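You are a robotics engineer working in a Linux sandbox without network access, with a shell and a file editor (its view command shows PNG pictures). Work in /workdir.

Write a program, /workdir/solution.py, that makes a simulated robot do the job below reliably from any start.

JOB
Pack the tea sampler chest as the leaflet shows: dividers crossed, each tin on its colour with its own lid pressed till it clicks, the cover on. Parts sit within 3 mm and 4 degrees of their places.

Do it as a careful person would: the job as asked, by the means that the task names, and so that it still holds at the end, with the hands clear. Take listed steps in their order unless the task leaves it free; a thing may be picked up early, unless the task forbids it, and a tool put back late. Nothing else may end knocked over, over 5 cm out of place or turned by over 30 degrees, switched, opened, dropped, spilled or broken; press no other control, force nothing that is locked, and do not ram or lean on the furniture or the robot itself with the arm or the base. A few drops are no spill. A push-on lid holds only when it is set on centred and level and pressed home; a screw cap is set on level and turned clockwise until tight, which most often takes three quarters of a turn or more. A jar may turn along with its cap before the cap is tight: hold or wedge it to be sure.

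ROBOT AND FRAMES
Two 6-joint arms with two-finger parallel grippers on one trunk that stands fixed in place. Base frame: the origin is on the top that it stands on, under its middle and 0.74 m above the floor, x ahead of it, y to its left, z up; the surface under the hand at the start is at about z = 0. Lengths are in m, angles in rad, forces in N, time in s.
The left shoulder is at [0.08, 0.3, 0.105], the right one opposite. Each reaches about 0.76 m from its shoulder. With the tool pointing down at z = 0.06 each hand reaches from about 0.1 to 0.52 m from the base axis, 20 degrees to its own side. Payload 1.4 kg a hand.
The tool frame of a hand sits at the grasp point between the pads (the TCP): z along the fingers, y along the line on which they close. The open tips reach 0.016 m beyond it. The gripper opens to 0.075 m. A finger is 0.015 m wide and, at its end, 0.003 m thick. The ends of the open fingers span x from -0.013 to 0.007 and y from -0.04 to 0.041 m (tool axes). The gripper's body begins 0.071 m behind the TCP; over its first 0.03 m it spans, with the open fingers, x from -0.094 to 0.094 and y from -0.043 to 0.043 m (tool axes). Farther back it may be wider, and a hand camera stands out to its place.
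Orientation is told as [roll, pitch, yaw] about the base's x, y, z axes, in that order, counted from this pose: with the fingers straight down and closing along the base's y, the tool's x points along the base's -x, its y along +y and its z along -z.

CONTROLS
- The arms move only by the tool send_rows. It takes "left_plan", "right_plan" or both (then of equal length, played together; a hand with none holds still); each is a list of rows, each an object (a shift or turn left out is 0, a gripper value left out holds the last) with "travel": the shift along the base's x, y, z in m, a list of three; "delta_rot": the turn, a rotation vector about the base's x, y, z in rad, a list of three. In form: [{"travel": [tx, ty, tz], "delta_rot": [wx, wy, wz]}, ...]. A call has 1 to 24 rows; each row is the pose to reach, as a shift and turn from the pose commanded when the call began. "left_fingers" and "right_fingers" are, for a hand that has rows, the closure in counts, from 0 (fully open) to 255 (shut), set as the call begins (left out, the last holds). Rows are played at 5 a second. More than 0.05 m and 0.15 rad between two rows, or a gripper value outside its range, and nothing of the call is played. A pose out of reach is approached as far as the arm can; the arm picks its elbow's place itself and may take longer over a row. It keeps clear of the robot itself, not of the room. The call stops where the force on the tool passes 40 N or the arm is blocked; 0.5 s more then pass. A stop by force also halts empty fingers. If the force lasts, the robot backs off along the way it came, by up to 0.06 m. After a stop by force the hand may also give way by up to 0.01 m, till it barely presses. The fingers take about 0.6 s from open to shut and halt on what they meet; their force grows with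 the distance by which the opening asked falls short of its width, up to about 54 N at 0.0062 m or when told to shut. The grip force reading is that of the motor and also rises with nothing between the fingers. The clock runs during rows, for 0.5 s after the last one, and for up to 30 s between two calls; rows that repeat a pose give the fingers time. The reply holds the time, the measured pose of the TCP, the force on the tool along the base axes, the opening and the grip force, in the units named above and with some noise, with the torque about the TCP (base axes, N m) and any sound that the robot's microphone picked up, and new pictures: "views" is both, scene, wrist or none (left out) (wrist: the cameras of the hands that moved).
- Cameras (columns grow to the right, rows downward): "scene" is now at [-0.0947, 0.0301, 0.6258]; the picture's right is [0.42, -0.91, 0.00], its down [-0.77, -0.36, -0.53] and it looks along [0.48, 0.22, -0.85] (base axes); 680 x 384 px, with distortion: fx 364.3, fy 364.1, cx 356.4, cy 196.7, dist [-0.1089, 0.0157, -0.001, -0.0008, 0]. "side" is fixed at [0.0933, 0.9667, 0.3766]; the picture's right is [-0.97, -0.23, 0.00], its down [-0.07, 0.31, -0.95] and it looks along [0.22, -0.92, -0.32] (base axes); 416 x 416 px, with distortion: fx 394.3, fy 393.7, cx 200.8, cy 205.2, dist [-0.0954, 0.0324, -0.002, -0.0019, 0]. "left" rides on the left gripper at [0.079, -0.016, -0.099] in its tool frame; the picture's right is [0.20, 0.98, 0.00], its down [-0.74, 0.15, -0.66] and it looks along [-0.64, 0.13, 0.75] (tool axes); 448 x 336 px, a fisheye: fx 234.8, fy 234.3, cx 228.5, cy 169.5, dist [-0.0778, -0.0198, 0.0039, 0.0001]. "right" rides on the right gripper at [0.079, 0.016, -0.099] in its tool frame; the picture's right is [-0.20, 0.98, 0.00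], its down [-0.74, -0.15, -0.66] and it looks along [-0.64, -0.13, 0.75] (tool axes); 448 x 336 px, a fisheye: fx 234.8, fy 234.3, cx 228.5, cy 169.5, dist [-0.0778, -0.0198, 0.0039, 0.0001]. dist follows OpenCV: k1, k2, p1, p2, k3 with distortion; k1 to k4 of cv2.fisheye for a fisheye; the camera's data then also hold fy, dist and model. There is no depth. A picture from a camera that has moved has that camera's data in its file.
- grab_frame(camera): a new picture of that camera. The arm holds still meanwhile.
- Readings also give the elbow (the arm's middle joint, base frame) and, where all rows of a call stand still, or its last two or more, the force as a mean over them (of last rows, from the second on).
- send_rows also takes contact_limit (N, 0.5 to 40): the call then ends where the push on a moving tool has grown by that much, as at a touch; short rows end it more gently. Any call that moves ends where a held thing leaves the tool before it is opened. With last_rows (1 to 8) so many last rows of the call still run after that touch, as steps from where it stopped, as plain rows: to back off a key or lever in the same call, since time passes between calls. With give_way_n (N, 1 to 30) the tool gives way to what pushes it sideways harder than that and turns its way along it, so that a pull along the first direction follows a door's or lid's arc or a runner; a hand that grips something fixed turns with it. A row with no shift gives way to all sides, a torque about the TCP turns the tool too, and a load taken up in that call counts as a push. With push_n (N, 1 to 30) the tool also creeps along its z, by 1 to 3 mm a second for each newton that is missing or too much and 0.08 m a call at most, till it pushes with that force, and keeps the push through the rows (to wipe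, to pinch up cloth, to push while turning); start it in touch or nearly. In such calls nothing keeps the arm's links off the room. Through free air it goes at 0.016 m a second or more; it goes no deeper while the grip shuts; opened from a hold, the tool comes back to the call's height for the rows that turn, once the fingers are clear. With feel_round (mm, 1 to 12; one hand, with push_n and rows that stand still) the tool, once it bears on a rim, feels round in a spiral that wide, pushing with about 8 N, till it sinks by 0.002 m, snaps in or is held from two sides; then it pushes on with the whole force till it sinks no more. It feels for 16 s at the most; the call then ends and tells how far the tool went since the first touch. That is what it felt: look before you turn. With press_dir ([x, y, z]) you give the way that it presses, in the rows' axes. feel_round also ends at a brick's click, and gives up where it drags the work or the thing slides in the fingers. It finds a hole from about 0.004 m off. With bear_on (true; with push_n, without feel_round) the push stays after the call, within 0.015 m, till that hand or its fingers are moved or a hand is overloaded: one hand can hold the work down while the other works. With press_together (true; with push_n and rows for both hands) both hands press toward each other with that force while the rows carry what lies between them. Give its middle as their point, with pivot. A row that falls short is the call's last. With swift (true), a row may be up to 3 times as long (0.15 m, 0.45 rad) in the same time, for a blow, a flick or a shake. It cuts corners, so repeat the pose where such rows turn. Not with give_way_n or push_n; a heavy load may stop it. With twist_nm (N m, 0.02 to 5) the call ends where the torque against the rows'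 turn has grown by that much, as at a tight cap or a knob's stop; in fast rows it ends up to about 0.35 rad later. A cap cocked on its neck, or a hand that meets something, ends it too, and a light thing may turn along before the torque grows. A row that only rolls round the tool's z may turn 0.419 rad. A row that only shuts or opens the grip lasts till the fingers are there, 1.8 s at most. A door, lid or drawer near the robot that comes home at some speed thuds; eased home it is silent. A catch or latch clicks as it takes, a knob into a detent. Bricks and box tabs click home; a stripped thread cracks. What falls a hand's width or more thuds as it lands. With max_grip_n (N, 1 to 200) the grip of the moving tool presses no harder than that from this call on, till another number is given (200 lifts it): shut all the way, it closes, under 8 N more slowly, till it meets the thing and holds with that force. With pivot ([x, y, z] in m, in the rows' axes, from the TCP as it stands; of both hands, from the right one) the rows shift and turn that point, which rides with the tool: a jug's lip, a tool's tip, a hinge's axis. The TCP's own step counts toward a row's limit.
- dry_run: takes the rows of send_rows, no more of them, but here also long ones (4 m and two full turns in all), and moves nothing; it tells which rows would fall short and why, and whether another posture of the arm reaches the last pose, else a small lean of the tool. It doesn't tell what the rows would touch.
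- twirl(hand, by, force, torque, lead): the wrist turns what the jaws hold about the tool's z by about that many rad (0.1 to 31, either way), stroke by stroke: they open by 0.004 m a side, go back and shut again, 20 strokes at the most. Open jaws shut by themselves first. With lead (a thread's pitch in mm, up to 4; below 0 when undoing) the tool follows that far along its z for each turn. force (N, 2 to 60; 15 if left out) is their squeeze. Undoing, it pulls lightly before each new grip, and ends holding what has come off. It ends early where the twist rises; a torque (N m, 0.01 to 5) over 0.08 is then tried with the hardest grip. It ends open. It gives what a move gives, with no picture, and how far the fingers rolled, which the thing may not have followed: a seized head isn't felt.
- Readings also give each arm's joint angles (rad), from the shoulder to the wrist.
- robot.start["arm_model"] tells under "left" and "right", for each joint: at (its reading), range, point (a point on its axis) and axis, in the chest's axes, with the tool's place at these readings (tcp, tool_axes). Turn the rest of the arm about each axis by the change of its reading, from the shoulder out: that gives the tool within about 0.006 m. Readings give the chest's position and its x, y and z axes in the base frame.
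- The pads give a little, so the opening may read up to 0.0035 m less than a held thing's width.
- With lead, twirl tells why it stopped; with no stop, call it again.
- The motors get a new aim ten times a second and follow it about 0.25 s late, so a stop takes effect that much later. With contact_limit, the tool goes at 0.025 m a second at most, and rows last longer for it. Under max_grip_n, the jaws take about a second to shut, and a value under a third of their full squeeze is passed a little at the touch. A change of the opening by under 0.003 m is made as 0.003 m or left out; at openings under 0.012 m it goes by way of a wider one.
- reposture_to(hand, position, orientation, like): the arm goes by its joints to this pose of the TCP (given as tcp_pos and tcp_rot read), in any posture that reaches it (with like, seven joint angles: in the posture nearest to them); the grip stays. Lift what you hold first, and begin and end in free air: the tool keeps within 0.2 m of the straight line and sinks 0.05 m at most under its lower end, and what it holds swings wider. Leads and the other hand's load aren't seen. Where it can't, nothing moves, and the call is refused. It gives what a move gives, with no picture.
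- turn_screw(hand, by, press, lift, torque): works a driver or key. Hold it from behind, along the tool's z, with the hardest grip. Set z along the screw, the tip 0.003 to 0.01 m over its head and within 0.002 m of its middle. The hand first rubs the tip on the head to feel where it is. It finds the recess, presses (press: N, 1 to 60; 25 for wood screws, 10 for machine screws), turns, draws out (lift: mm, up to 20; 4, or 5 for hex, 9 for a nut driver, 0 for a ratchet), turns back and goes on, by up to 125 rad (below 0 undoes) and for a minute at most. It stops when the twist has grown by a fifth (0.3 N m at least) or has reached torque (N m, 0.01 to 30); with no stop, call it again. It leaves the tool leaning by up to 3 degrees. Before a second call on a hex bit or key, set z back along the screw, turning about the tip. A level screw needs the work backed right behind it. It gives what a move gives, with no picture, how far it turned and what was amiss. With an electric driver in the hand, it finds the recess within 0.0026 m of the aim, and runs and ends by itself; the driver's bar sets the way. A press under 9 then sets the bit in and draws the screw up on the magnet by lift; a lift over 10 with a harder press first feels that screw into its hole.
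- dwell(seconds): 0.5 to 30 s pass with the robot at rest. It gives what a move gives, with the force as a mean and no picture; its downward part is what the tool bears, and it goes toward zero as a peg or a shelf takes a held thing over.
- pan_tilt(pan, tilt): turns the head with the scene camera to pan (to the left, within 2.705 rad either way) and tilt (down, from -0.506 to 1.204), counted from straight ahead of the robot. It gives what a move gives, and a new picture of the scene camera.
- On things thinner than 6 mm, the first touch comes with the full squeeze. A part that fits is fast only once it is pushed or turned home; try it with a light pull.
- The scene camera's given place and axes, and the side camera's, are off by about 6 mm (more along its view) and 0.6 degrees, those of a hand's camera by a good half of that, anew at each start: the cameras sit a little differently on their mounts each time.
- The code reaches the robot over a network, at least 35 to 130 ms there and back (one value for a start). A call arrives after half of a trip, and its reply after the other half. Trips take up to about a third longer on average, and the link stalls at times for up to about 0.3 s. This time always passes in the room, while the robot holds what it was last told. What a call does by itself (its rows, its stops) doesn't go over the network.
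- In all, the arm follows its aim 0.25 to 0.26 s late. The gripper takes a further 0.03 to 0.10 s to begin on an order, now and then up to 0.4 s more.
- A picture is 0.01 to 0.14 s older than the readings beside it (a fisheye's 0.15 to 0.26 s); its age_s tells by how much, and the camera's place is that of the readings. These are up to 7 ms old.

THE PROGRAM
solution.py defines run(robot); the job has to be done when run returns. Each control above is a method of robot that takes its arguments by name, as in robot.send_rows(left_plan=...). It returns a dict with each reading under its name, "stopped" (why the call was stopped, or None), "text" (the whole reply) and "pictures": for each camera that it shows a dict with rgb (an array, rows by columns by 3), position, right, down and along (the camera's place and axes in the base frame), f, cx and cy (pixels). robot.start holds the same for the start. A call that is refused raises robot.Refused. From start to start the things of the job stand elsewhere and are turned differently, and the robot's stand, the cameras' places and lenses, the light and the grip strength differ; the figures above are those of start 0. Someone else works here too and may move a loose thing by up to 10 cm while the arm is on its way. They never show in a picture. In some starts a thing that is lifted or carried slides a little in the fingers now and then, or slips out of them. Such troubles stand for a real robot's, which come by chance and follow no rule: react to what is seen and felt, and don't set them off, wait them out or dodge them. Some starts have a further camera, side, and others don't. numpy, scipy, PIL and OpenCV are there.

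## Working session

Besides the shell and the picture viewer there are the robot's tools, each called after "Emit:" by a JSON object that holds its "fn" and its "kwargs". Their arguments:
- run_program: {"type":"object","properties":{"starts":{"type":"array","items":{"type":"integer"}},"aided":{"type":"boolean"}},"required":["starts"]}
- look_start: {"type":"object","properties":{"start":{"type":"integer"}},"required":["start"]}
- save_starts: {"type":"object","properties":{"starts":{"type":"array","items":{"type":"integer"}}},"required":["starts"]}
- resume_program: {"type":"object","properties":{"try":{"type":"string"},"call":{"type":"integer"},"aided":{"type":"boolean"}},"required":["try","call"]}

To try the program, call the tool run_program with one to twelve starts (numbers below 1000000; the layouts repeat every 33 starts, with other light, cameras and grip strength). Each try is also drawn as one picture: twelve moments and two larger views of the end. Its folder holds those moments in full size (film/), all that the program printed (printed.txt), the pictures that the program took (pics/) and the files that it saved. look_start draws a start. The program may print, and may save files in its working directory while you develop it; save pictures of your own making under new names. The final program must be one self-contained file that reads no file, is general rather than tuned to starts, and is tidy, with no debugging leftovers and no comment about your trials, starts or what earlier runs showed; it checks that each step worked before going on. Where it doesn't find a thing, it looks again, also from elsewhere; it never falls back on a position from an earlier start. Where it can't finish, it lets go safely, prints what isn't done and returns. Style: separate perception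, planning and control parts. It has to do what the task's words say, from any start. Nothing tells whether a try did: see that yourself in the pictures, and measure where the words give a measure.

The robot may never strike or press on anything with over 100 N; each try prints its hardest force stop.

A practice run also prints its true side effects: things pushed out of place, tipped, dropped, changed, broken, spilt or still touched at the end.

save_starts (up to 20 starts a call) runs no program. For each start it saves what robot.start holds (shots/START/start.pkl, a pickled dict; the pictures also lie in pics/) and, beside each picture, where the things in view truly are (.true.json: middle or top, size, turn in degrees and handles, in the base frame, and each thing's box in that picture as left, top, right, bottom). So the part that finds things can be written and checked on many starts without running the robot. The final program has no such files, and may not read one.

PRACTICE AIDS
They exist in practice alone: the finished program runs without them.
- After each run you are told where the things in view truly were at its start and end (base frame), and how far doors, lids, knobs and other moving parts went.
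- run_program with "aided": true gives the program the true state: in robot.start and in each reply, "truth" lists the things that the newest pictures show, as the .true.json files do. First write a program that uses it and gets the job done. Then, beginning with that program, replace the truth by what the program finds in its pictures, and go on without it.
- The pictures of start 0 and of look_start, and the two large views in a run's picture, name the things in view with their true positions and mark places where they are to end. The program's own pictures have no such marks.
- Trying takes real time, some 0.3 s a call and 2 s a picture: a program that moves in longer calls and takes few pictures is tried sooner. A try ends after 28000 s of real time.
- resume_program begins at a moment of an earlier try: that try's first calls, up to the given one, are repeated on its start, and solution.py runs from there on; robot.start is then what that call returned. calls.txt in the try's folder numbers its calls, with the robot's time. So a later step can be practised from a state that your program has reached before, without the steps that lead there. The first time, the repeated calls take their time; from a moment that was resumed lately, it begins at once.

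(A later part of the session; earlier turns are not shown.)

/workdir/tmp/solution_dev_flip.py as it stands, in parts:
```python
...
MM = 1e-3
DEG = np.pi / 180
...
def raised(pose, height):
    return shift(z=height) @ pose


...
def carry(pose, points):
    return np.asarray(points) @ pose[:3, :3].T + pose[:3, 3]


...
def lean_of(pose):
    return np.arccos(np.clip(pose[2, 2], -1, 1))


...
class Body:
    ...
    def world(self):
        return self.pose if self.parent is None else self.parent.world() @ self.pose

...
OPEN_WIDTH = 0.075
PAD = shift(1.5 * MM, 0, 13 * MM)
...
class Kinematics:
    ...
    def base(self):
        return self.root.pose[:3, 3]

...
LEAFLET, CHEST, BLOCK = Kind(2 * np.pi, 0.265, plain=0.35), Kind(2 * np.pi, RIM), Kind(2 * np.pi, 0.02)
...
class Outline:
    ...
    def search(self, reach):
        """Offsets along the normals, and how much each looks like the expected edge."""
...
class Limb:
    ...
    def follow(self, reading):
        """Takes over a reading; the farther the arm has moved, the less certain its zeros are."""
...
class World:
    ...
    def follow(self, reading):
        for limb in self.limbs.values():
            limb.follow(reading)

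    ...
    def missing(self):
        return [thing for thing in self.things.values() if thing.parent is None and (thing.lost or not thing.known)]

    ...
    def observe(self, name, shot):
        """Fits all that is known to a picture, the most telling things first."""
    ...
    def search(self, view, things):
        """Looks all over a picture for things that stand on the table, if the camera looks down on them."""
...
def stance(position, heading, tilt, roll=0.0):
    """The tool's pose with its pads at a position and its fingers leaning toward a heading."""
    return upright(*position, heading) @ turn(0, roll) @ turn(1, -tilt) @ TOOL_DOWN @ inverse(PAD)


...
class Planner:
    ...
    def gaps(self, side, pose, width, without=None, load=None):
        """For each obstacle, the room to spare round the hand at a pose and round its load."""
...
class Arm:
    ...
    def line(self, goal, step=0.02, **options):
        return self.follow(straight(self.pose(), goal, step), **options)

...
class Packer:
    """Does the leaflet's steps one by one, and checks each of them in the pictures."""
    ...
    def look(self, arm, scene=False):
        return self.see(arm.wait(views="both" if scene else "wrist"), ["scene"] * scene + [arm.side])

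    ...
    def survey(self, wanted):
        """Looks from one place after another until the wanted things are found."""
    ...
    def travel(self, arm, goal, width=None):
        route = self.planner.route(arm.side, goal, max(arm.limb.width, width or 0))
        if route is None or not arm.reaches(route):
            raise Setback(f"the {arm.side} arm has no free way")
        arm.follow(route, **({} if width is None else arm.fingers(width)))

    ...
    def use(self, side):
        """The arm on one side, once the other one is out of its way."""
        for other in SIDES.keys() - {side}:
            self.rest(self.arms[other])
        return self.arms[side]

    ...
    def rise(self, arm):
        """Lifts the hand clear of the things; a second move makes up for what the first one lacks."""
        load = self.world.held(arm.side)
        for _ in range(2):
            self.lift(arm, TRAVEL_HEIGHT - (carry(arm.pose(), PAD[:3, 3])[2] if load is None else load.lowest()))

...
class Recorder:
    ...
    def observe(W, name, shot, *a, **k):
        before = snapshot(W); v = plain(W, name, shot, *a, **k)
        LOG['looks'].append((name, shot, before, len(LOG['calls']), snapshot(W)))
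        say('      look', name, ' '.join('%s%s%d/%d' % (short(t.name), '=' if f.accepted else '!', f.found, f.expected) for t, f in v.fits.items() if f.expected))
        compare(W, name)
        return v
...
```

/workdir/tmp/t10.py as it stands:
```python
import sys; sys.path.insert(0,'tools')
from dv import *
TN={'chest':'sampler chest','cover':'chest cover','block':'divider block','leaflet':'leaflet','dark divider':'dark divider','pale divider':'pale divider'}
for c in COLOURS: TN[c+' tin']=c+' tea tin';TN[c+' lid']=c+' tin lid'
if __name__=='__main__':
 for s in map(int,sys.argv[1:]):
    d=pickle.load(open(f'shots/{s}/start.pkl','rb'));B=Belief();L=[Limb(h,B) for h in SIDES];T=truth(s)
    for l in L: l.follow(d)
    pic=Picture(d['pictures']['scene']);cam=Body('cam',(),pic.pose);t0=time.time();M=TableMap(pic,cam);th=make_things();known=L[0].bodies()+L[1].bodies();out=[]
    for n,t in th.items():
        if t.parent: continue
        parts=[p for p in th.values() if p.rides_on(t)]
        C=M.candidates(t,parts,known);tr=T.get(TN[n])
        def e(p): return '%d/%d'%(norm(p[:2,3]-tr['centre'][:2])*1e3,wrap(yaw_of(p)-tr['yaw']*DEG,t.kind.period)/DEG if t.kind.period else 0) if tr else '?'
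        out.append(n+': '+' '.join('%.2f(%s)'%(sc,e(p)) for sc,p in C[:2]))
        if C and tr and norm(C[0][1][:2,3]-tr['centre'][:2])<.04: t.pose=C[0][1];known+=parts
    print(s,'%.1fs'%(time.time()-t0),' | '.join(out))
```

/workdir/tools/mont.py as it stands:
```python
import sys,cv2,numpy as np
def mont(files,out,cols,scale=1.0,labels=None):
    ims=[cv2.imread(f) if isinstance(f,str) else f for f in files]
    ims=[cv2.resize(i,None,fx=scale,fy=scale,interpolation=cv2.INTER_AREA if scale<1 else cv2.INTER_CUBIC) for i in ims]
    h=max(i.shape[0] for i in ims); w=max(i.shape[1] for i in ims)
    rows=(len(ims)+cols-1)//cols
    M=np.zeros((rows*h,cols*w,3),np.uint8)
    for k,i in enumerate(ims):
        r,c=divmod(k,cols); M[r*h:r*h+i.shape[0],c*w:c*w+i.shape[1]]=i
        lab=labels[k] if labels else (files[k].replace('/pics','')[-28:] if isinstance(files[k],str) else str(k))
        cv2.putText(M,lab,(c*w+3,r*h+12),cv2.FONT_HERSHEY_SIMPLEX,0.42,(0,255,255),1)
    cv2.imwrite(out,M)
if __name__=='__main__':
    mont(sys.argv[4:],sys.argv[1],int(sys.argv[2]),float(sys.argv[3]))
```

```bash
cd /workdir && cat tools/build.py tools/devlog.py tools/flip.py tools/set134.py tmp/r2.py tools/ed.py; ls tools; ls runs | tail -20
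```

```text
import glob,sys,re
def source(dev=True):
    s=''.join(open(f).read() for f in sorted(glob.glob('/workdir/src/[a-y]_*.py')))
    if not dev: s=''.join(l for l in s.splitlines(True) if '# DEV' not in l)
    return s.rstrip()+'\n'+('\n\n'+open('/workdir/tools/devlog.py').read() if dev else '')
if __name__=='__main__':
    mode=sys.argv[1] if len(sys.argv)>1 else 'dev'
    if mode=='final': open('/workdir/solution.py','w').write(source(False))
    else: open('/workdir/solution.py','w').write(source()+''.join('\n\n'+open(f).read() for f in sys.argv[1:]))
import pickle, time, traceback
np.set_printoptions(precision=1, suppress=True, linewidth=170)
LOG = {'looks': [], 'calls': [], 'lines': []}
def say(*a):
    s = ' '.join(str(x) for x in a); LOG['lines'].append('[%d/%d] ' % (len(LOG['calls']), len(LOG['looks'])) + s)
def nodes_of(W):
    N = dict(W.things); N['hc'] = W.head_camera; N['head'] = W.head_camera.parent
    for h, l in W.limbs.items():
        for i in range(6): N[f'{h}z{i}'] = l.zeros[i]; N[f'{h}l{i}'] = l.links[i]
        N[h + 'foot'] = l.foot; N[h + 'tool'] = l.tool; N[h + 'seat'] = l.camera.parent; N[h + 'f0'], N[h + 'f1'] = l.fingers
    return N
def snapshot(W):
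    N = nodes_of(W); name = {id(v): k for k, v in N.items()}
    return dict(nodes={k: (v.pose.copy(), name.get(id(v.parent)), {a: b for a, b in vars(v).items() if isinstance(b, (bool, int))}) for k, v in N.items()},
                co=[(name[id(n)], int(a)) for n, a in W.belief.coordinates], cov=W.belief.covariance.copy(),
                limbs={h: (l.read, l.slack, l.width, l.command) for h, l in W.limbs.items()})
def restore(W, S):
    N = nodes_of(W)
    for k, (p, par, flags) in S['nodes'].items():
        N[k].pose = p; N[k].parent = N[par] if par else None; vars(N[k]).update(flags)
    for t in W.things.values():
        if t.clicked and t.parent is not None: p = t.pose; W.click(t); t.pose = p
    W.belief.coordinates = [(N[n], a) for n, a in S['co']]; W.belief.covariance = S['cov']
    for h, l in W.limbs.items(): l.read, l.slack, l.width, l.command = (S["limbs"][h] + (S["limbs"][h][0],))[:4]
    return W
class Recorder:
    def __init__(s, robot): s.robot = robot; s.start = robot.start; s.Refused = robot.Refused; LOG['start'] = robot.start
    def __getattr__(s, name):
        def call(**kw):
            r = getattr(s.robot, name)(**kw); LOG['calls'].append((name, kw, r))
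            extra = [l for l in r['text'].split('\n') if l and not l.startswith(('left_', 'right_', 'chest ', 'head pan', 't:', 'truth', 'stops so far')) and 'joints allow' not in l]
            if extra and name != 'dry_run': say('      TEXT', ' | '.join(extra)[:400])
            return r
        return call
def short(n): return ''.join(w[0] for w in n.split()) if ' ' in n else n[:3]
TN = {'sampler chest': 'chest', 'chest cover': 'cover', 'divider block': 'block'}
def true_name(n): return TN.get(n, n.replace(' tea tin', ' tin').replace(' tin lid', ' lid'))
def compare(W, name):
    r = LOG['calls'][-1][2] if LOG['calls'] else LOG['start']
    T = {true_name(t['name']): t for t in r.get('truth', [])} if isinstance(r.get('truth'), list) else {true_name(t['name']): t for t in (r.get('truth') or {}).get('things', [])}
    if not T or name == 'scene' and len(r['pictures']) > 1: return
    LOG.setdefault('T', {}).update(T)
    def err(n):
        t = W.things[n]; mid = {DIVIDER: .0165, TIN: .029, LID: .0075, COVER: .0345, CHEST: .021, BLOCK: .01}[t.kind]
        return (carry(t.world(), [0, 0, mid]) - LOG['T'][n]['centre']) / MM
    if 'chest' not in LOG['T'] or not W.things['chest'].known: return
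    out = []
    for n in T:
        t = W.things.get(n)
        if t is None or not t.known or t.kind is LEAFLET: continue
        e = err(n) - err('chest') * (n != 'chest')
        if t.parent in [l.tool for l in W.limbs.values()] or norm(e) > 9 or T[n].get('tilt', 0) > 2:
            out.append('%s %s yaw %.0f tilt %.0f/%s' % (short(n), e, wrap(yaw_of(t.world()) - T[n]['yaw'] * DEG, t.kind.period) / DEG if t.kind.period else 0, lean_of(t.world()) / DEG, T[n].get('tilt')))
    if out: say('      truth', ' | '.join(out))
def hook():
    plain = World.observe
    def observe(W, name, shot, *a, **k):
        before = snapshot(W); v = plain(W, name, shot, *a, **k)
        LOG['looks'].append((name, shot, before, len(LOG['calls']), snapshot(W)))
        say('      look', name, ' '.join('%s%s%d/%d' % (short(t.name), '=' if f.accepted else '!', f.found, f.expected) for t, f in v.fits.items() if f.expected))
        compare(W, name)
        return v
    World.observe = observe
    return plain
_run = run
def run(robot):
    plain = hook(); t0 = time.process_time()
    try: _run(Recorder(robot))
    except Exception: say(traceback.format_exc()); print(traceback.format_exc()[-600:])
    World.observe = plain; verdict(robot)
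    open('notes.txt', 'w').write('\n'.join(LOG['lines']) + '\n'); pickle.dump(LOG, open('log.pkl', 'wb'))
    print('calls', len(LOG['calls']), 'looks', len(LOG['looks']), 'cpu %.0f' % (time.process_time() - t0), 't', LOG['calls'][-1][2].get('t'))
def verdict(robot):
    r = robot.grab_frame(camera='scene'); tr = r.get('truth'); tr = tr if isinstance(tr, list) else (tr or {}).get('things', [])
    T = {true_name(t['name']): t for t in tr}
    if 'chest' not in T: return
    C = upright(*T['chest']['centre'][:2], 0, T['chest']['yaw'] * DEG); out = []
    for c in COLOURS:
        t = T.get(c + ' lid') or T.get(c + ' tin')
        if t: out.append('%s %.1f' % (c[0], norm(carry(inverse(C), t['centre'])[:2] / MM - SPOTS[c])))
    print('tins off', *out)
def steps(P, thing, until, most=10):
    seat = dict(P.steps)[thing]
    for k in range(most):
        if until(): return True
        try: P.do_step(thing, seat)
        except Setback as e: P.note(thing.name, e); P.recover()
def true_tilt(robot, name):
    tr = robot.grab_frame(camera='scene').get('truth'); tr = tr if isinstance(tr, list) else tr['things']
    return next((t.get('tilt') for t in tr if true_name(t['name']) == name), None)
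def _run(robot):
    P = Packer(robot); W = P.world
    view = W.observe("scene", robot.start["pictures"]["scene"])
    W.search(view, [t for t in W.missing() if t.kind is not LEAFLET]); P.survey(W.things.values())
    for c in COLOURS:
        lid = W.things[c + ' lid']
        for pretend in (True, False):
            n = len(LOG['calls'])
            if pretend: W.put(lid, None, lid.pose @ shift(z=LID_HEIGHT) @ turn(0, np.pi), loose(2, 2)); lid.fallen = False
            else:
                W.lose(lid); P.survey([lid])
                for side, pose in list(P.planner.vantages(lid))[:2]:
                    with contextlib.suppress(Setback): P.travel(P.use(side), raised(pose, -0.04), OPEN_WIDTH); P.look(P.arms[side])
            seen = toppled(lid.pose)
            ok = steps(P, lid, lambda: lid.known and not lid.lost and not toppled(lid.pose))
            for a in P.arms.values(): P.rest(a)
            tilt = true_tilt(robot, lid.name); print(c, pretend, 'seen', seen, 'ok', ok, 'tilt', tilt, 'calls', len(LOG['calls']) - n); say('RESULT', c, pretend, seen, ok, tilt)
            if pretend and (tilt or 0) < 170: break
def staged(robot):
    P = Packer(robot); W = P.world; T = W.things
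    for n, (x, y, a) in {'chest': (.318, .031, -90), 'cover': (.388, .257, -81), 'block': (.222, .222, -114), 'leaflet': (.622, .097, -96), 'blue lid': (.45, -.075, 0)}.items():
        W.put(T[n], None, upright(x, y, 0, a * DEG), loose(3, 3, 0, 0, 0, 1))
    for t, seat in P.steps[:8]:
        W.put(t, seat.parent, seat.pose.copy(), loose(.7, .7) * (t.kind is TIN))
        if t.kind is LID: W.click(t)
    T['green lid'].pose = upright(.15, -.05); T['green lid'].fallen = True
    return P
def steps(P, until, most=8):
    for k in range(most):
        thing, seat = P.undone()[0]
        if until(): break
        P.tries[thing] += 1
        try: P.do_step(thing, seat)
        except Setback as e: P.note(thing.name, e); P.recover()
def _run(robot):
    P = staged(robot); W = P.world; lid = W.things['green lid']
    steps(P, lambda: lid.clicked)
def sub(f,a,b):
    f='/workdir/src/'+{'a':'a_geometry','b':'b_models','c':'c_vision','d':'d_world','e':'e_planning','f':'f_control','g':'g_task'}[f]+'.py'
    s=open(f).read(); assert s.count(a)==1,(f,a,s.count(a)); open(f,'w').write(s.replace(a,b))
def cut(f,a,b,new):
    f='/workdir/src/'+{'a':'a_geometry','b':'b_models','c':'c_vision','d':'d_world','e':'e_planning','f':'f_control','g':'g_task'}[f]+'.py'
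    s=open(f).read(); assert s.count(a)==1,(f,a,s.count(a)); i=s.index(a); j=s.index(b,i+len(a)) if b else len(s); open(f,'w').write(s[:i]+new+s[j:])
build.py
chk.py
devlog.py
dv.py
ed.py
exlib.py
flip.py
geom.py
look.py
mk.sh
mont.py
pair.py
reput.py
resume.py
set134.py
slip.py
sol.py
tab.py
vis.py
zoom.py
045_start126
046_start127
046_start128
046_start129
046_start130
046_start131
046_start132
046_start133
046_start134
046_start135
046_start136
046_start137
046_start138
047_start134
048_start134
049_start134
050_start1
050_start12
050_start5
050_start9
```

```bash
cd /workdir && python3 tools/build.py final >/dev/null; diff tmp/final_v1.py solution.py; cp tmp/final_v1.py solution.py; cat tmp/p2.py; echo ------; cat tmp/p3.py
```

```text
89c89
< def on_its_side(pose):
---
> def toppled(pose):
92a93,96
> def on_its_side(pose):
>     return abs(pose[2, 2]) < 0.7
> 
> 
433,436d436
< # A tin that has fallen may come to rest on its side.
< LYING = shift(z=27 * MM) @ turn(1, np.pi / 2) @ shift(z=-TIN_HEIGHT / 2)
< 
< 
446a447,451
>     taper: float = 0.0          # how far its wall leans in toward the top
> 
>     def lying(self):
>         """The pose of a round thing that rests on its side."""
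>         return shift(z=self.grip_width / 2) @ turn(1, np.pi / 2 + self.taper) @ shift(z=-self.height / 2)
452c457
< LID = Kind(0.0, LID_HEIGHT, 8.5 * MM, 55 * MM, TIN_HEIGHT - LID_SEAT, 0.6 * MM)
---
> LID = Kind(0.0, LID_HEIGHT, 8.5 * MM, 55 * MM, TIN_HEIGHT - LID_SEAT, 0.6 * MM, taper=3 * DEG)
464c469
<         return [(np.eye(4), self.kind.period)] + [(LYING, 2 * np.pi)] * (self.fallen and self.kind is TIN)
---
>         return [(np.eye(4), self.kind.period)] + [(self.kind.lying(), 2 * np.pi)] * (self.fallen and not self.kind.period)
1044a1050,1052
>             lies_flat = thing.parent is None and not on_its_side(thing.pose)
>             if thing.kind is LID and thing.fallen and lies_flat and view.confirms(thing):
>                 self._orient_lid(view, thing, bodies)
1105c1113
<                 if on_its_side(pose) and not self._orient(view, thing, others + parts):
---
>                 if thing.kind is TIN and toppled(pose) and not self._orient_tin(view, thing, others + parts):
1112c1120
<     def _orient(self, view, tin, bodies):
---
>     def _orient_tin(self, view, tin, bodies):
1125a1134,1148
>     def _orient_lid(self, view, lid, bodies):
>         """A lid's outline is the same either way up. Seen at a slant from near by, though, its hollow shows:
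>         the far wall is darker than the floor before it and the rim behind it."""
>         camera, top = view.camera.world(), raised(lid.world(), LID_HEIGHT / 2)
>         x, y, z = sight = carry(top, lid.middle) - camera[:3, 3]
>         angles = np.arctan2(y, x) + np.linspace(-0.8, 0.8, 15)
>         arcs = np.arange(28)[:, None, None] * MM * np.c_[np.cos(angles), np.sin(angles), 0 * angles]
>         points = (sight + arcs) @ camera[:3, :3]
>         pixels, owners = view.picture.project(points), cast_rays(bodies, camera, unit(points[22]))[2]
>         if 0.42 < -z / norm(sight) < 0.9 and norm(sight) < 0.3 and view.picture.shows(pixels).all():
>             floor, wall, rim = np.split(np.median(view.picture.sample(pixels).max(-1), axis=1), [15, 24])
>             hollow = wall.min() < 0.72 * min(floor.max(), rim.max())
>             if hollow != toppled(lid.pose) and (owners == bodies.index(lid)).all():
>                 self.put(lid, None, lid.pose @ shift(z=LID_HEIGHT) @ turn(0, np.pi), loose(2, 2))
> 
1287,1288c1310,1311
<         if on_its_side(pose):
<             return [(0.0, stance((0, 0, 27 * MM), 0, tilt * DEG)) for tilt in range(-145, 146, 10)]
---
>         if toppled(pose):
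>             return [(0.0, stance((0, 0, 0.46 * thing.kind.height), 0, tilt * DEG)) for tilt in range(-145, 146, 10)]
1340,1341c1363,1364
<         A thing may wait for the other arm on the table; a fallen tin is first stood up there,
<         and before that laid down another way if need be."""
---
>         A thing may wait for the other arm on the table; a toppled tin or lid is first stood up there,
>         and before that laid on its side another way if need be."""
1343c1366
<         if not on_its_side(thing.world()):
---
>         if not toppled(thing.world()):
1345,1346c1368,1370
<         return [(spot, None) for spot in spots] + [(Body("spot", (), spot.pose @ turn(2, yaw) @ LYING), spot)
<                                                    for spot in spots for yaw in np.arange(4) * np.pi / 2]
---
>         lying = [turn(2, yaw) @ thing.kind.lying() for yaw in np.arange(4) * np.pi / 2]
>         return ([(spot, None) for spot in spots]
>                 + [(Body("spot", (), spot.pose @ posture), spot) for spot in spots for posture in lying])
1361c1385
<             if target is not None:
---
>             if target is not None and not (on_its_side(thing.world()) and on_its_side(target.world())):
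1590c1614
< FINE, FAIR, TRIES = 2.0 * MM, 3.0 * MM, 10
---
> FINE, FAIR, TRIES = 2.0 * MM, 3.0 * MM, 16
import sys; sys.path.insert(0,'/workdir/tools')
from dv import *
L=pickle.load(open('/workdir/runs/049_start134/log.pkl','rb')); W=World(L['start']); restore(W,L['looks'][12][4]); P=Planner(W); t=W.things['green lid']
for m in P.MARGINS:
    P.margin=m
    for s in itertools.islice(P.free_spots(t),4):
        t0=time.time(); p=P.direct(t,t.world(),s); print(m,s.pose[:2,3],p.cost,p.side,p.hold is not None and 180-lean_of(p.hold)/DEG,round(time.time()-t0,1))
------
import sys; sys.path.insert(0,'/workdir/tools')
from dv import *
def show(run,looks,side,name):
    L=pickle.load(open('/workdir/runs/%s/log.pkl'%run,'rb')); W=World(L['start'])
    for k in looks:
        restore(W,L['looks'][k-1][4]); P=Planner(W); P.margin=0; l=W.limbs[side]; pose=l.tool.world()
        print(run,k,'pad',carry(pose,PAD[:3,3])/MM,'x',pose[:3,0],'z',pose[:3,2],'ang',l.angles(),'F',L['calls'][L['looks'][k-1][3]-1][2][side+'_ft_force'])
        print('   low',[round(carry(b.world(),s.wire)[:,2].min()/MM) for b in [l.tool]+l.fingers+l.links[2:4] for s in b.solids])
        g=P.gaps(side,pose,l.width,W.things[name]); n=[t.name for t in W.known() if t.name!=name]+['r%d'%i for i in range(20)]
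        print('   ',[(n[i],round(g[i]/MM)) for i in np.argsort(g)[:3]])
show('050_start1',[39,40],'right','green lid');show('050_start1',[56,57],'right','green lid'); show('050_start1',[75,76],'left','green lid')
```

```bash
cd /workdir && cat > tools/support.py <<'EOF'
def _run(robot):
    P = Packer(robot); W = P.world
    view = W.observe("scene", robot.start["pictures"]["scene"])
    W.search(view, [t for t in W.missing() if t.kind is not LEAFLET]); P.survey(W.things.values())
    grid = list(itertools.product(np.arange(0.12, 0.52, 0.03), np.arange(-0.5, 0.0, 0.03)))
    side = 'right'; arm = P.use(side); base = arm.kinematics.base
    for tilt in (0, -20, -30, -38, -45, -52, 45, 55, 65):
        best = None
        for x, y in grid:
            for dh in (0, 0.4, -0.4):
                h = np.arctan2(y - base[1], x - base[0]) + dh
                pose = stance((x, y, 0.07), h, tilt * DEG)
                room = min(P.planner.room(side, raised(pose, dz)) for dz in (0, -0.07))
                if room < 0.1: continue
                g = P.planner.gaps(side, raised(pose, -0.05), 0.075)[:-1].min()
                s = min(g, 0.03) + 0.05 * min(room, 0.3) - 0.01 * abs(dh)
                if g > 0.01 and (best is None or s > best[0]): best = s, pose
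        if best is None: print(tilt, 'no place'); continue
        pose = best[1]
        try:
            P.travel(arm, pose, OPEN_WIDTH); P.look(arm, True)
            out = []
            z0 = 0.055 if abs(tilt) > 50 else 0.04
            arm.line(raised(pose, z0 - 0.07), 0.01)
            for z in np.arange(z0 - 0.003, -0.012, -0.003):
                r = arm.follow([raised(pose, z - 0.07)], free=False)
                now = arm.pose(); pad = carry(now, PAD[:3, 3])[2]
                low = min(carry(b.world(), s.wire)[:, 2].min() for b in [arm.limb.tool] + arm.limb.fingers for s in b.solids)
                out.append('%.0f:%.1f/%.0f/%.0f/%.1f' % (z / MM, pad / MM, low / MM, r[side + '_ft_force'][2], 180 - lean_of(now) / DEG))
                if pad - z > 0.005 or abs(180 - lean_of(now) / DEG - abs(tilt)) > 3: break
            print(tilt, (pose @ PAD)[:2, 3] / MM, ' '.join(out[-7:]))
            P.look(arm, True)
            arm.line(pose, 0.01, free=False)
        except Setback as e:
            print(tilt, 'setback', e); P.rise(arm)
EOF
python3 tools/build.py tools/support.py
```

```text
(no output)
```

Emit:
{"fn": "run_program", "kwargs": {"starts": [0]}}

```text
start 0: the program ran to its end; ended at 163 s after 122 calls; force stops 0; side effects: none; picture: runs/051_start0/film.png
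truly, at the start (base frame, m): sampler chest middle [0.388, 0.226, 0.021], turned -175.0 degrees; dark divider middle [0.194, 0.392, 0.025], turned -77.0 degrees; pale divider middle [0.245, 0.403, 0.025], turned -77.0 degrees; red tea tin middle [0.313, 0.021, 0.029], turned -108.0 degrees; yellow tea tin middle [0.114, 0.123, 0.029], turned -78.0 degrees; green tea tin middle [0.506, -0.082, 0.029], turned -102.0 degrees; blue tea tin middle [0.213, 0.045, 0.029], turned -101.0 degrees; chest cover middle [0.426, 0.446, 0.035], turned 93.0 degrees; red tin lid middle [0.41, 0.062, 0.008], turned 56.0 degrees; yellow tin lid middle [0.401, -0.082, 0.008], turned 84.0 degrees; green tin lid middle [0.217, -0.045, 0.008], turned 137.0 degrees; blue tin lid middle [0.208, -0.152, 0.008], turned -8.0 degrees; divider block middle [0.22, 0.398, 0.01], turned -77.0 degrees; leaflet middle [0.631, 0.185, 0.133], turned -92.0 degrees
truly, at the end (base frame, m): sampler chest middle [0.388, 0.226, 0.021], turned -175.0 degrees; dark divider middle [0.194, 0.392, 0.025], turned -77.0 degrees; pale divider middle [0.245, 0.403, 0.025], turned -77.0 degrees; red tea tin middle [0.313, 0.021, 0.029], turned -108.0 degrees; yellow tea tin middle [0.114, 0.123, 0.029], turned -78.0 degrees; green tea tin middle [0.506, -0.082, 0.029], turned -102.0 degrees; blue tea tin middle [0.213, 0.045, 0.029], turned -101.0 degrees; chest cover middle [0.426, 0.446, 0.035], turned 93.0 degrees; red tin lid middle [0.41, 0.062, 0.008], turned 56.0 degrees; yellow tin lid middle [0.401, -0.082, 0.008], turned 84.0 degrees; green tin lid middle [0.217, -0.045, 0.008], turned 137.0 degrees; blue tin lid middle [0.208, -0.152, 0.008], turned -8.0 degrees; divider block middle [0.22, 0.398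, 0.01], turned -77.0 degrees
0 [ 120. -500.] 16:14.8/12/0/0.3 13:11.4/9/0/0.3 10:8.9/6/1/0.3 7:5.7/3/0/0.3 4:4.3/2/4/0.2 1:3.9/1/5/0.2 -2:3.7/1/8/0.2
-20 [ 210. -260.] 16:14.9/11/0/19.9 13:12.0/8/1/20.1 10:9.7/5/1/20.2 7:6.7/2/-0/20.2 4:5.0/1/4/20.3 1:4.8/1/6/20.3 -2:4.6/0/9/20.3
-30 [ 210. -260.] 16:15.7/11/1/30.3 13:12.7/8/1/30.1 10:9.6/5/0/30.1 7:5.9/1/1/30.1 4:5.5/0/4/30.1 1:5.5/0/6/30.1 -2:5.4/0/8/30.2
-38 no place
-45 no place
-52 no place
45 [ 300. -500.] 19:18.6/13/0/44.7 16:14.9/9/0/44.8 13:12.9/7/-0/45.0 10:9.4/4/-0/44.8 7:6.7/1/0/44.9 4:6.2/0/5/45.2 1:6.1/0/6/45.7
55 [ 360. -500.] 22:20.7/3/-0/54.8 19:18.0/-1/0/55.2 16:14.3/-4/0/55.1 13:10.9/-6/2/54.7 10:10.6/-6/9/54.7 7:10.1/-7/15/54.7 4:9.7/-7/21/54.7
65 [ 420. -500.] 52:51.0/5/1/64.8 49:48.0/2/-0/65.0 46:44.0/-2/1/65.0 43:43.7/-2/-0/64.9 40:39.5/-7/6/65.2 37:39.3/-7/9/65.2 34:39.2/-7/13/65.2
calls 121 looks 26 cpu 18 t 162.4
```

```bash
cd /workdir && cat tools/dv.py; python3 tmp/p3.py; grep -n "SETBACK\|RESULT" runs/050_start*/notes.txt | cut -c1-200
```

```text
import sys,os,pickle,json,glob,time
sys.path.insert(0,'/workdir/tools')
import build,types
sol=types.ModuleType('sol');sys.modules['sol']=sol;_src=build.source();open('/workdir/tools/sol.py','w').write(_src);exec(compile(_src,'/workdir/tools/sol.py','exec'),sol.__dict__)
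from sol import *
from mont import mont
np.set_printoptions(precision=2,suppress=True,linewidth=170)
def loadshot(f):
    c=json.load(open(f[:-4]+'.json'));c['rgb']=cv2.imread(f)[:,:,::-1].copy();return c
def readpose(r,h): return rigid(Rotation.from_euler('xyz',r[h+'_tcp_rot']).as_matrix(),r[h+'_tcp_pos'])@TOOL_DOWN
def tw(v): return np.r_[v[:3]/MM,v[3:]/DEG]
def draw(pic,fits,s=3,box=None,gamma=.7,label=None):
    if not isinstance(fits,(list,tuple)): fits=[fits]
    fits=[f.debug if hasattr(f,'debug') else f for f in fits if hasattr(f,'debug') or isinstance(f,tuple)]
    im=pic.rgb[:,:,::-1].astype('uint8');H,W=im.shape[:2]
    if box=='auto' and fits:
        U=np.vstack([f[0].pixels for f in fits]);box=[max(0,int(U[:,0].min())-8),max(0,int(U[:,1].min())-8),min(W,int(U[:,0].max())+9),min(H,int(U[:,1].max())+9)]
    x0,y0,x1,y1=box if box and box!='auto' else (0,0,W,H)
    z=(255*(cv2.resize(im[y0:y1,x0:x1],None,fx=s,fy=s,interpolation=cv2.INTER_CUBIC)/255.)**gamma).astype('uint8')
    for o,m,miss,w in fits:
        for p,k in zip(o.pixels,m):
            cv2.circle(z,(int(((p[0]-x0+.5)*s-.5)*16),int(((p[1]-y0+.5)*s-.5)*16)),13,(0,255,0) if k else (255,0,255),-1,cv2.LINE_AA,4)
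    return cv2.rotate(z,cv2.ROTATE_180) if pic.fisheye else z
def truth(s):
    T={}
    for f in glob.glob(f'/workdir/shots/{s}/pics/*.true.json'):
        for t in json.load(open(f))['things']: T[t['name']]=t
    return T
def wire(im,pic,campose,bodies,s=1,col=(0,255,255)):
    for b in bodies:
        V=inverse(campose)@b.world()
        for so in b.solids:
            if isinstance(so,Hull): P=so.wire
            else:
                e=so.edged;so.edged=True;P=so.edges(inverse(V)[:3,3])[0];so.edged=e
            P=carry(V,P);P=P[P[:,2]>.02]
            for p in pic.project(P): cv2.circle(im,(int((p[0]+.5)*s),int((p[1]+.5)*s)),0,col,-1)
    return im
050_start1 39 pad [ 404.33 -247.31   29.5 ] x [-0.    0.71  0.71] z [-0.    0.71 -0.71] ang [-0.3   0.61  0.17 -0.48  0.74 -1.15] F [0.1, 0.7, 0.7]
   low [28, 55, 162, 110, 24, 25, 27, 24, 25, 27, 271, 152, 73]
    [('r12', 28), ('r11', 45), ('yellow tin', 57)]
050_start1 40 pad [ 404.62 -247.5    20.83] x [-0.    0.71  0.71] z [ 0.    0.71 -0.71] ang [-0.3   0.62  0.18 -0.52  0.74 -1.15] F [0.7, -2.1, 9.1]
   low [19, 46, 153, 101, 15, 17, 18, 15, 16, 18, 267, 144, 64]
    [('r12', 19), ('r11', 47), ('yellow tin', 58)]
050_start1 56 pad [221.53  90.27  29.34] x [0.71 0.   0.71] z [ 0.71  0.   -0.71] ang [ 1.55  0.59  0.18 -0.79 -0.78  1.6 ] F [-0.1, -0.9, 0.1]
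   low [28, 55, 162, 110, 24, 25, 27, 24, 25, 27, 274, 156, 93]
    [('red tin', 12), ('r0', 18), ('r12', 28)]
050_start1 57 pad [221.49  89.83  20.34] x [0.71 0.   0.71] z [ 0.71  0.   -0.71] ang [ 1.55  0.61  0.19 -0.83 -0.78  1.6 ] F [-1.6, 0.0, 8.5]
   low [19, 46, 153, 101, 15, 16, 18, 15, 16, 18, 270, 147, 83]
    [('red tin', 12), ('r0', 17), ('r12', 19)]
050_start1 75 pad [142.25  79.71  21.18] x [ 0.64 -0.32  0.7 ] z [ 0.64 -0.3  -0.71] ang [-1.96 -0.15  1.15 -1.05  0.78 -1.66] F [-2.9, 6.1, 14.6]
   low [19, 47, 154, 102, 15, 17, 18, 16, 17, 19, 302, 149, 84]
    [('r12', 19), ('r2', 20), ('r0', 26)]
050_start1 76 pad [141.86  78.98  23.21] x [ 0.61 -0.32  0.72] z [ 0.65 -0.31 -0.69] ang [-1.98 -0.14  1.15 -1.06  0.81 -1.66] F [-4.2, 13.2, 28.8]
   low [18, 45, 155, 101, 17, 17, 17, 18, 19, 19, 302, 147, 81]
    [('r12', 18), ('r2', 20), ('r0', 26)]
runs/050_start1/notes.txt:4:[5/2] SETBACK red lid no arm can move it
runs/050_start1/notes.txt:5:[5/2] SETBACK red lid no arm can move it
runs/050_start1/notes.txt:6:[5/2] SETBACK red lid no arm can move it
runs/050_start1/notes.txt:7:[5/2] SETBACK red lid no arm can move it
runs/050_start1/notes.txt:8:[5/2] SETBACK red lid no arm can move it
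runs/050_start1/notes.txt:9:[5/2] SETBACK red lid no arm can move it
runs/050_start1/notes.txt:10:[5/2] SETBACK red lid no arm can move it
runs/050_start1/notes.txt:11:[5/2] SETBACK red lid no arm can move it
runs/050_start1/notes.txt:12:[5/2] SETBACK red lid no arm can move it
runs/050_start1/notes.txt:13:[5/2] SETBACK red lid no arm can move it
runs/050_start1/notes.txt:15:[6/2] RESULT red True True None 0
runs/050_start1/notes.txt:39:[33/12] RESULT yellow True True True 180
runs/050_start1/notes.txt:57:[57/20] SETBACK yellow lid the fingers did not get round it
runs/050_start1/notes.txt:95:[115/36] RESULT yellow False True None 180
runs/050_start1/notes.txt:104:[124/40] SETBACK green lid the fingers did not get round it
runs/050_start1/notes.txt:132:[158/50] RESULT green True True True 180
runs/050_start1/notes.txt:150:[180/57] SETBACK green lid the fingers did not get round it
runs/050_start1/notes.txt:201:[232/76] SETBACK green lid stopped in row 2 (left hand): the force on the tool passed its limit at 47 N (the readings are from after the stop); the commanded pose is now 
runs/050_start1/notes.txt:203:[237/76] RESULT green False True True 0
runs/050_start1/notes.txt:204:[237/76] SETBACK blue lid no arm can move it
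runs/050_start1/notes.txt:205:[237/76] SETBACK blue lid no arm can move it
runs/050_start1/notes.txt:206:[237/76] SETBACK blue lid no arm can move it
runs/050_start1/notes.txt:207:[237/76] SETBACK blue lid no arm can move it
runs/050_start1/notes.txt:208:[237/76] SETBACK blue lid no arm can move it
runs/050_start1/notes.txt:209:[237/76] SETBACK blue lid no arm can move it
runs/050_start1/notes.txt:210:[237/76] SETBACK blue lid no arm can move it
runs/050_start1/notes.txt:211:[237/76] SETBACK blue lid no arm can move it
runs/050_start1/notes.txt:212:[237/76] SETBACK blue lid no arm can move it
runs/050_start1/notes.txt:213:[237/76] SETBACK blue lid no arm can move it
runs/050_start1/notes.txt:215:[238/76] RESULT blue True True None 0
runs/050_start12/notes.txt:9:[14/6] SETBACK red lid the fingers did not get round it
runs/050_start12/notes.txt:33:[44/16] RESULT red True True True None
runs/050_start12/notes.txt:34:[44/16] SETBACK yellow lid no arm can move it
runs/050_start12/notes.txt:35:[44/16] SETBACK yellow lid no arm can move it
runs/050_start12/notes.txt:36:[44/16] SETBACK yellow lid no arm can move it
runs/050_start12/notes.txt:37:[44/16] SETBACK yellow lid no arm can move it
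runs/050_start12/notes.txt:38:[44/16] SETBACK yellow lid no arm can move it
runs/050_start12/notes.txt:39:[44/16] SETBACK yellow lid no arm can move it
runs/050_start12/notes.txt:40:[44/16] SETBACK yellow lid no arm can move it
runs/050_start12/notes.txt:41:[44/16] SETBACK yellow lid no arm can move it
runs/050_start12/notes.txt:42:[44/16] SETBACK yellow lid no arm can move it
runs/050_start12/notes.txt:43:[44/16] SETBACK yellow lid no arm can move it
runs/050_start12/notes.txt:45:[45/16] RESULT yellow True True None None
runs/050_start12/notes.txt:51:[59/19] RESULT green True True True None
runs/050_start12/notes.txt:70:[87/29] RESULT blue True True True None
runs/050_start5/notes.txt:7:[9/4] SETBACK red lid a pose is out of the left arm's reach
runs/050_start5/notes.txt:8:[11/4] SETBACK red lid no arm can move it
runs/050_start5/notes.txt:9:[11/4] SETBACK red lid no arm can move it
runs/050_start5/notes.txt:10:[11/4] SETBACK red lid no arm can move it
runs/050_start5/notes.txt:11:[11/4] SETBACK red lid no arm can move it
runs/050_start5/notes.txt:12:[11/4] SETBACK red lid no arm can move it
runs/050_start5/notes.txt:13:[11/4] SETBACK red lid no arm can move it
runs/050_start5/notes.txt:14:[11/4] SETBACK red lid no arm can move it
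runs/050_start5/notes.txt:15:[11/4] SETBACK red lid no arm can move it
runs/050_start5/notes.txt:16:[11/4] SETBACK red lid no arm can move it
runs/050_start5/notes.txt:18:[15/4] RESULT red True True None 0
runs/050_start5/notes.txt:43:[46/14] RESULT yellow True True True 180
runs/050_start5/notes.txt:52:[59/17] SETBACK yellow lid no arm can move it
runs/050_start5/notes.txt:53:[59/17] SETBACK yellow lid no arm can move it
runs/050_start5/notes.txt:54:[59/17] SETBACK yellow lid no arm can move it
runs/050_start5/notes.txt:55:[59/17] SETBACK yellow lid no arm can move it
runs/050_start5/notes.txt:56:[59/17] SETBACK yellow lid no arm can move it
runs/050_start5/notes.txt:57:[59/17] SETBACK yellow lid no arm can move it
runs/050_start5/notes.txt:58:[59/17] SETBACK yellow lid no arm can move it
runs/050_start5/notes.txt:59:[59/17] SETBACK yellow lid no arm can move it
runs/050_start5/notes.txt:60:[59/17] SETBACK yellow lid no arm can move it
runs/050_start5/notes.txt:61:[59/17] SETBACK yellow lid no arm can move it
runs/050_start5/notes.txt:63:[62/17] RESULT yellow False True None 180
runs/050_start5/notes.txt:81:[78/24] SETBACK green lid stopped in row 3 (right hand): the force on the tool passed its limit at 40 N (the readings are from after the stop); the commanded pose is now t
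runs/050_start5/notes.txt:125:[119/40] RESULT green True True True 180
runs/050_start5/notes.txt:167:[159/53] RESULT green False True True None
runs/050_start5/notes.txt:188:[189/63] RESULT blue True True True None
runs/050_start9/notes.txt:4:[5/2] SETBACK red lid no arm can move it
runs/050_start9/notes.txt:5:[5/2] SETBACK red lid no arm can move it
runs/050_start9/notes.txt:6:[5/2] SETBACK red lid no arm can move it
runs/050_start9/notes.txt:7:[5/2] SETBACK red lid no arm can move it
runs/050_start9/notes.txt:8:[5/2] SETBACK red lid no arm can move it
runs/050_start9/notes.txt:9:[5/2] SETBACK red lid no arm can move it
runs/050_start9/notes.txt:10:[5/2] SETBACK red lid no arm can move it
runs/050_start9/notes.txt:11:[5/2] SETBACK red lid no arm can move it
runs/050_start9/notes.txt:12:[5/2] SETBACK red lid no arm can move it
runs/050_start9/notes.txt:13:[5/2] SETBACK red lid no arm can move it
runs/050_start9/notes.txt:15:[6/2] RESULT red True True None 0
runs/050_start9/notes.txt:16:[6/2] SETBACK yellow lid no arm can move it
runs/050_start9/notes.txt:17:[6/2] SETBACK yellow lid no arm can move it
runs/050_start9/notes.txt:18:[6/2] SETBACK yellow lid no arm can move it
runs/050_start9/notes.txt:19:[6/2] SETBACK yellow lid no arm can move it
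runs/050_start9/notes.txt:20:[6/2] SETBACK yellow lid no arm can move it
runs/050_start9/notes.txt:21:[6/2] SETBACK yellow lid no arm can move it
runs/050_start9/notes.txt:22:[6/2] SETBACK yellow lid no arm can move it
runs/050_start9/notes.txt:23:[6/2] SETBACK yellow lid no arm can move it
runs/050_start9/notes.txt:24:[6/2] SETBACK yellow lid no arm can move it
runs/050_start9/notes.txt:25:[6/2] SETBACK yellow lid no arm can move it
runs/050_start9/notes.txt:27:[7/2] RESULT yellow True True None 0
runs/050_start9/notes.txt:28:[7/2] SETBACK green lid no arm can move it
runs/050_start9/notes.txt:29:[7/2] SETBACK green lid no arm can move it
runs/050_start9/notes.txt:30:[7/2] SETBACK green lid no arm can move it
runs/050_start9/notes.txt:31:[7/2] SETBACK green lid no arm can move it
runs/050_start9/notes.txt:32:[7/2] SETBACK green lid no arm can move it
runs/050_start9/notes.txt:33:[7/2] SETBACK green lid no arm can move it
runs/050_start9/notes.txt:34:[7/2] SETBACK green lid no arm can move it
runs/050_start9/notes.txt:35:[7/2] SETBACK green lid no arm can move it
runs/050_start9/notes.txt:36:[7/2] SETBACK green lid no arm can move it
runs/050_start9/notes.txt:37:[7/2] SETBACK green lid no arm can move it
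runs/050_start9/notes.txt:39:[8/2] RESULT green True True None 0
runs/050_start9/notes.txt:40:[8/2] SETBACK blue lid no arm can move it
runs/050_start9/notes.txt:41:[8/2] SETBACK blue lid no arm can move it
runs/050_start9/notes.txt:42:[8/2] SETBACK blue lid no arm can move it
runs/050_start9/notes.txt:43:[8/2] SETBACK blue lid no arm can move it
runs/050_start9/notes.txt:44:[8/2] SETBACK blue lid no arm can move it
runs/050_start9/notes.txt:45:[8/2] SETBACK blue lid no arm can move it
runs/050_start9/notes.txt:46:[8/2] SETBACK blue lid no arm can move it
runs/050_start9/notes.txt:47:[8/2] SETBACK blue lid no arm can move it
runs/050_start9/notes.txt:48:[8/2] SETBACK blue lid no arm can move it
runs/050_start9/notes.txt:49:[8/2] SETBACK blue lid no arm can move it
runs/050_start9/notes.txt:51:[9/2] RESULT blue True True None 0
```

```bash
cd /workdir && sed -i 's/for tilt in (0, -20, -30, -38, -45, -52, 45, 55, 65):/for tilt in (-30, -35, -40, -45, -50, -55, -60):/; s/for dh in (0, 0.4, -0.4):/for dh in (1.2, -1.2, 1.57, -1.57):/; s/z0 = 0.055 if abs(tilt) > 50 else 0.04/z0 = 0.055 if abs(tilt) > 42 else 0.04/' tools/support.py && python3 tools/build.py tools/support.py
```

```text
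(no output)
```

Emit:
{"fn": "run_program", "kwargs": {"starts": [0]}}

```text
start 0: the program ran to its end; ended at 166 s after 127 calls; force stops 0; side effects: none; picture: runs/052_start0/film.png
truly, at the start (base frame, m): sampler chest middle [0.388, 0.226, 0.021], turned -175.0 degrees; dark divider middle [0.194, 0.392, 0.025], turned -77.0 degrees; pale divider middle [0.245, 0.403, 0.025], turned -77.0 degrees; red tea tin middle [0.313, 0.021, 0.029], turned -108.0 degrees; yellow tea tin middle [0.114, 0.123, 0.029], turned -78.0 degrees; green tea tin middle [0.506, -0.082, 0.029], turned -102.0 degrees; blue tea tin middle [0.213, 0.045, 0.029], turned -101.0 degrees; chest cover middle [0.426, 0.446, 0.035], turned 93.0 degrees; red tin lid middle [0.41, 0.062, 0.008], turned 56.0 degrees; yellow tin lid middle [0.401, -0.082, 0.008], turned 84.0 degrees; green tin lid middle [0.217, -0.045, 0.008], turned 137.0 degrees; blue tin lid middle [0.208, -0.152, 0.008], turned -8.0 degrees; divider block middle [0.22, 0.398, 0.01], turned -77.0 degrees; leaflet middle [0.631, 0.185, 0.133], turned -92.0 degrees
truly, at the end (base frame, m): sampler chest middle [0.388, 0.226, 0.021], turned -175.0 degrees; dark divider middle [0.194, 0.392, 0.025], turned -77.0 degrees; pale divider middle [0.245, 0.403, 0.025], turned -77.0 degrees; red tea tin middle [0.313, 0.021, 0.029], turned -108.0 degrees; yellow tea tin middle [0.114, 0.123, 0.029], turned -78.0 degrees; green tea tin middle [0.506, -0.082, 0.029], turned -102.0 degrees; blue tea tin middle [0.213, 0.045, 0.029], turned -101.0 degrees; chest cover middle [0.426, 0.446, 0.035], turned 93.0 degrees; red tin lid middle [0.41, 0.062, 0.008], turned 56.0 degrees; yellow tin lid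 middle [0.401, -0.082, 0.008], turned 84.0 degrees; green tin lid middle [0.217, -0.045, 0.008], turned 137.0 degrees; blue tin lid middle [0.208, -0.152, 0.008], turned -8.0 degrees; divider block middle [0.22, 0.398, 0.01], turned -77.0 degrees
-30 [ 150. -500.] 16:14.3/9/1/30.1 13:11.9/7/1/30.1 10:8.7/3/1/30.1 7:5.8/1/2/30.0 4:5.5/0/5/30.0 1:5.4/0/6/30.2 -2:5.0/-0/8/30.4
-35 [ 150. -500.] 16:15.3/10/1/34.8 13:11.7/6/0/34.8 10:9.1/4/1/34.9 7:6.7/1/1/34.9 4:6.4/1/4/34.9 1:5.9/0/6/35.2 -2:5.4/0/9/35.2
-40 [ 150. -500.] 22:20.4/15/-0/40.1 19:18.1/12/-1/40.2 16:15.5/10/1/40.2 13:11.9/6/-0/40.1 10:11.4/6/4/40.2 7:11.1/6/7/40.2 4:10.7/5/8/40.2
-45 [ 240. -200.] 34:33.7/28/1/44.9 31:30.3/24/0/44.9 28:28.0/22/1/44.9 25:24.9/19/1/44.9 22:22.7/17/2/44.9 19:22.4/17/4/44.9 16:22.0/16/7/44.8
-50 [ 300. -170.] 40:39.8/28/1/50.1 37:37.1/25/1/50.0 34:34.5/23/0/49.9 31:31.1/19/1/50.1 28:28.2/16/2/50.1 25:27.9/16/4/50.1 22:27.7/16/7/50.1
-55 [ 270. -200.] 49:48.9/28/0/54.9 46:45.3/24/1/55.0 43:43.3/22/1/54.9 40:40.4/19/-1/54.9 37:37.9/17/3/54.9 34:37.5/16/4/55.0 31:37.3/16/7/55.0
-60 [ 240. -200.] 52:51.7/20/1/60.1 49:48.5/17/0/60.2 46:48.2/16/4/60.2 43:47.6/16/5/60.2 40:47.5/16/7/60.3
calls 126 looks 30 cpu 20 t 165.9
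```

```bash
cd /workdir && ls shots | tr '\n' ' '; grep -l "transfer" tmp/*.py | xargs ls -lt | head; cat tmp/p1.py
```

```text
0 1 10 11 12 13 14 15 16 17 18 19 2 20 21 22 23 24 25 26 27 28 29 3 30 31 32 4 5 6 7 8 9 -rw-r--r-- 1 agent agent 107827 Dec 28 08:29 tmp/solution_dev_flip.py
-rw-r--r-- 1 agent agent  97483 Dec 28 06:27 tmp/final_v1.py
-rw-r--r-- 1 agent agent   1926 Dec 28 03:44 tmp/p1.py
-rw-r--r-- 1 agent agent   1737 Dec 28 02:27 tmp/p6.py
-rw-r--r-- 1 agent agent   5321 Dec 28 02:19 tmp/x3.py
import sys; sys.path[:0]=['tools','tmp']
from dv import *
from t10 import TN
REST={"left":(1.3,-.15,.1,-.45,0,0),"right":(0,-.75,.55,-.35,0,0)}
def pose_arm(W,side,q):
    l=W.limbs[side];l.read=np.array(q,float)
    for link,ax,a in zip(l.links,Kinematics.AXES,q): link.pose=turn(ax,a)
def world(s):
    d=pickle.load(open(f'shots/{s}/start.pkl','rb'));W=World(d);T=truth(s)
    for n,t in W.things.items():
        t.known=True
        if t.parent is None:
            tr=T[TN[n]];t.pose=upright(*tr['centre'][:2],0,tr['yaw']*DEG)
    for h in SIDES: pose_arm(W,h,REST[h])
    return W
if __name__=='__main__':
 for s in map(int,sys.argv[1:]):
    W=world(s);P=Planner(W);out=[];t0=time.time()
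    for thing,seat in packing_order(W.things):
        for leg in range(3):
            plan,target=P.transfer(thing,seat)
            if plan.side is None: out.append('%s:NONE'%thing.name);break
            h=plan.side;l=W.limbs[h];K=l.kinematics;low=thing.world()@plan.hold;flag=''
            r=P.route(h,raised(low,plan.rise),open_width(thing));flag+='' if r else '!a'
            pose_arm(W,h,K.solve(low));thing.attach(l.tool);thing.pose=squared(thing,thing.pose);pose_arm(W,h,K.solve(raised(low,plan.rise)))
            st=P.station(h,thing,target.world(),inverse(thing.pose),release_width(thing));low2=target.world()@turn(2,st.turn)@inverse(thing.pose)
            r=P.route(h,raised(low2,st.rise),thing.kind.grip_width);flag+='' if r else '!b'
            thing.parent,thing.pose=target.parent,target.pose;pose_arm(W,h,K.solve(raised(low2,st.rise)))
            r=P.route(h,K.forward(REST[h]),.075);flag+='' if r else '!c';pose_arm(W,h,REST[h])
            out.append('%s%s%d/%.0f%s%s'%(thing.name[0]+thing.name.split()[-1][0],h[0].upper(),round(180-lean_of(plan.hold)/DEG),plan.cost,'' if target is seat else '>',flag))
            if target is seat: break
    print(s,'%.0fs'%(time.time()-t0),' '.join(out),flush=True)
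```

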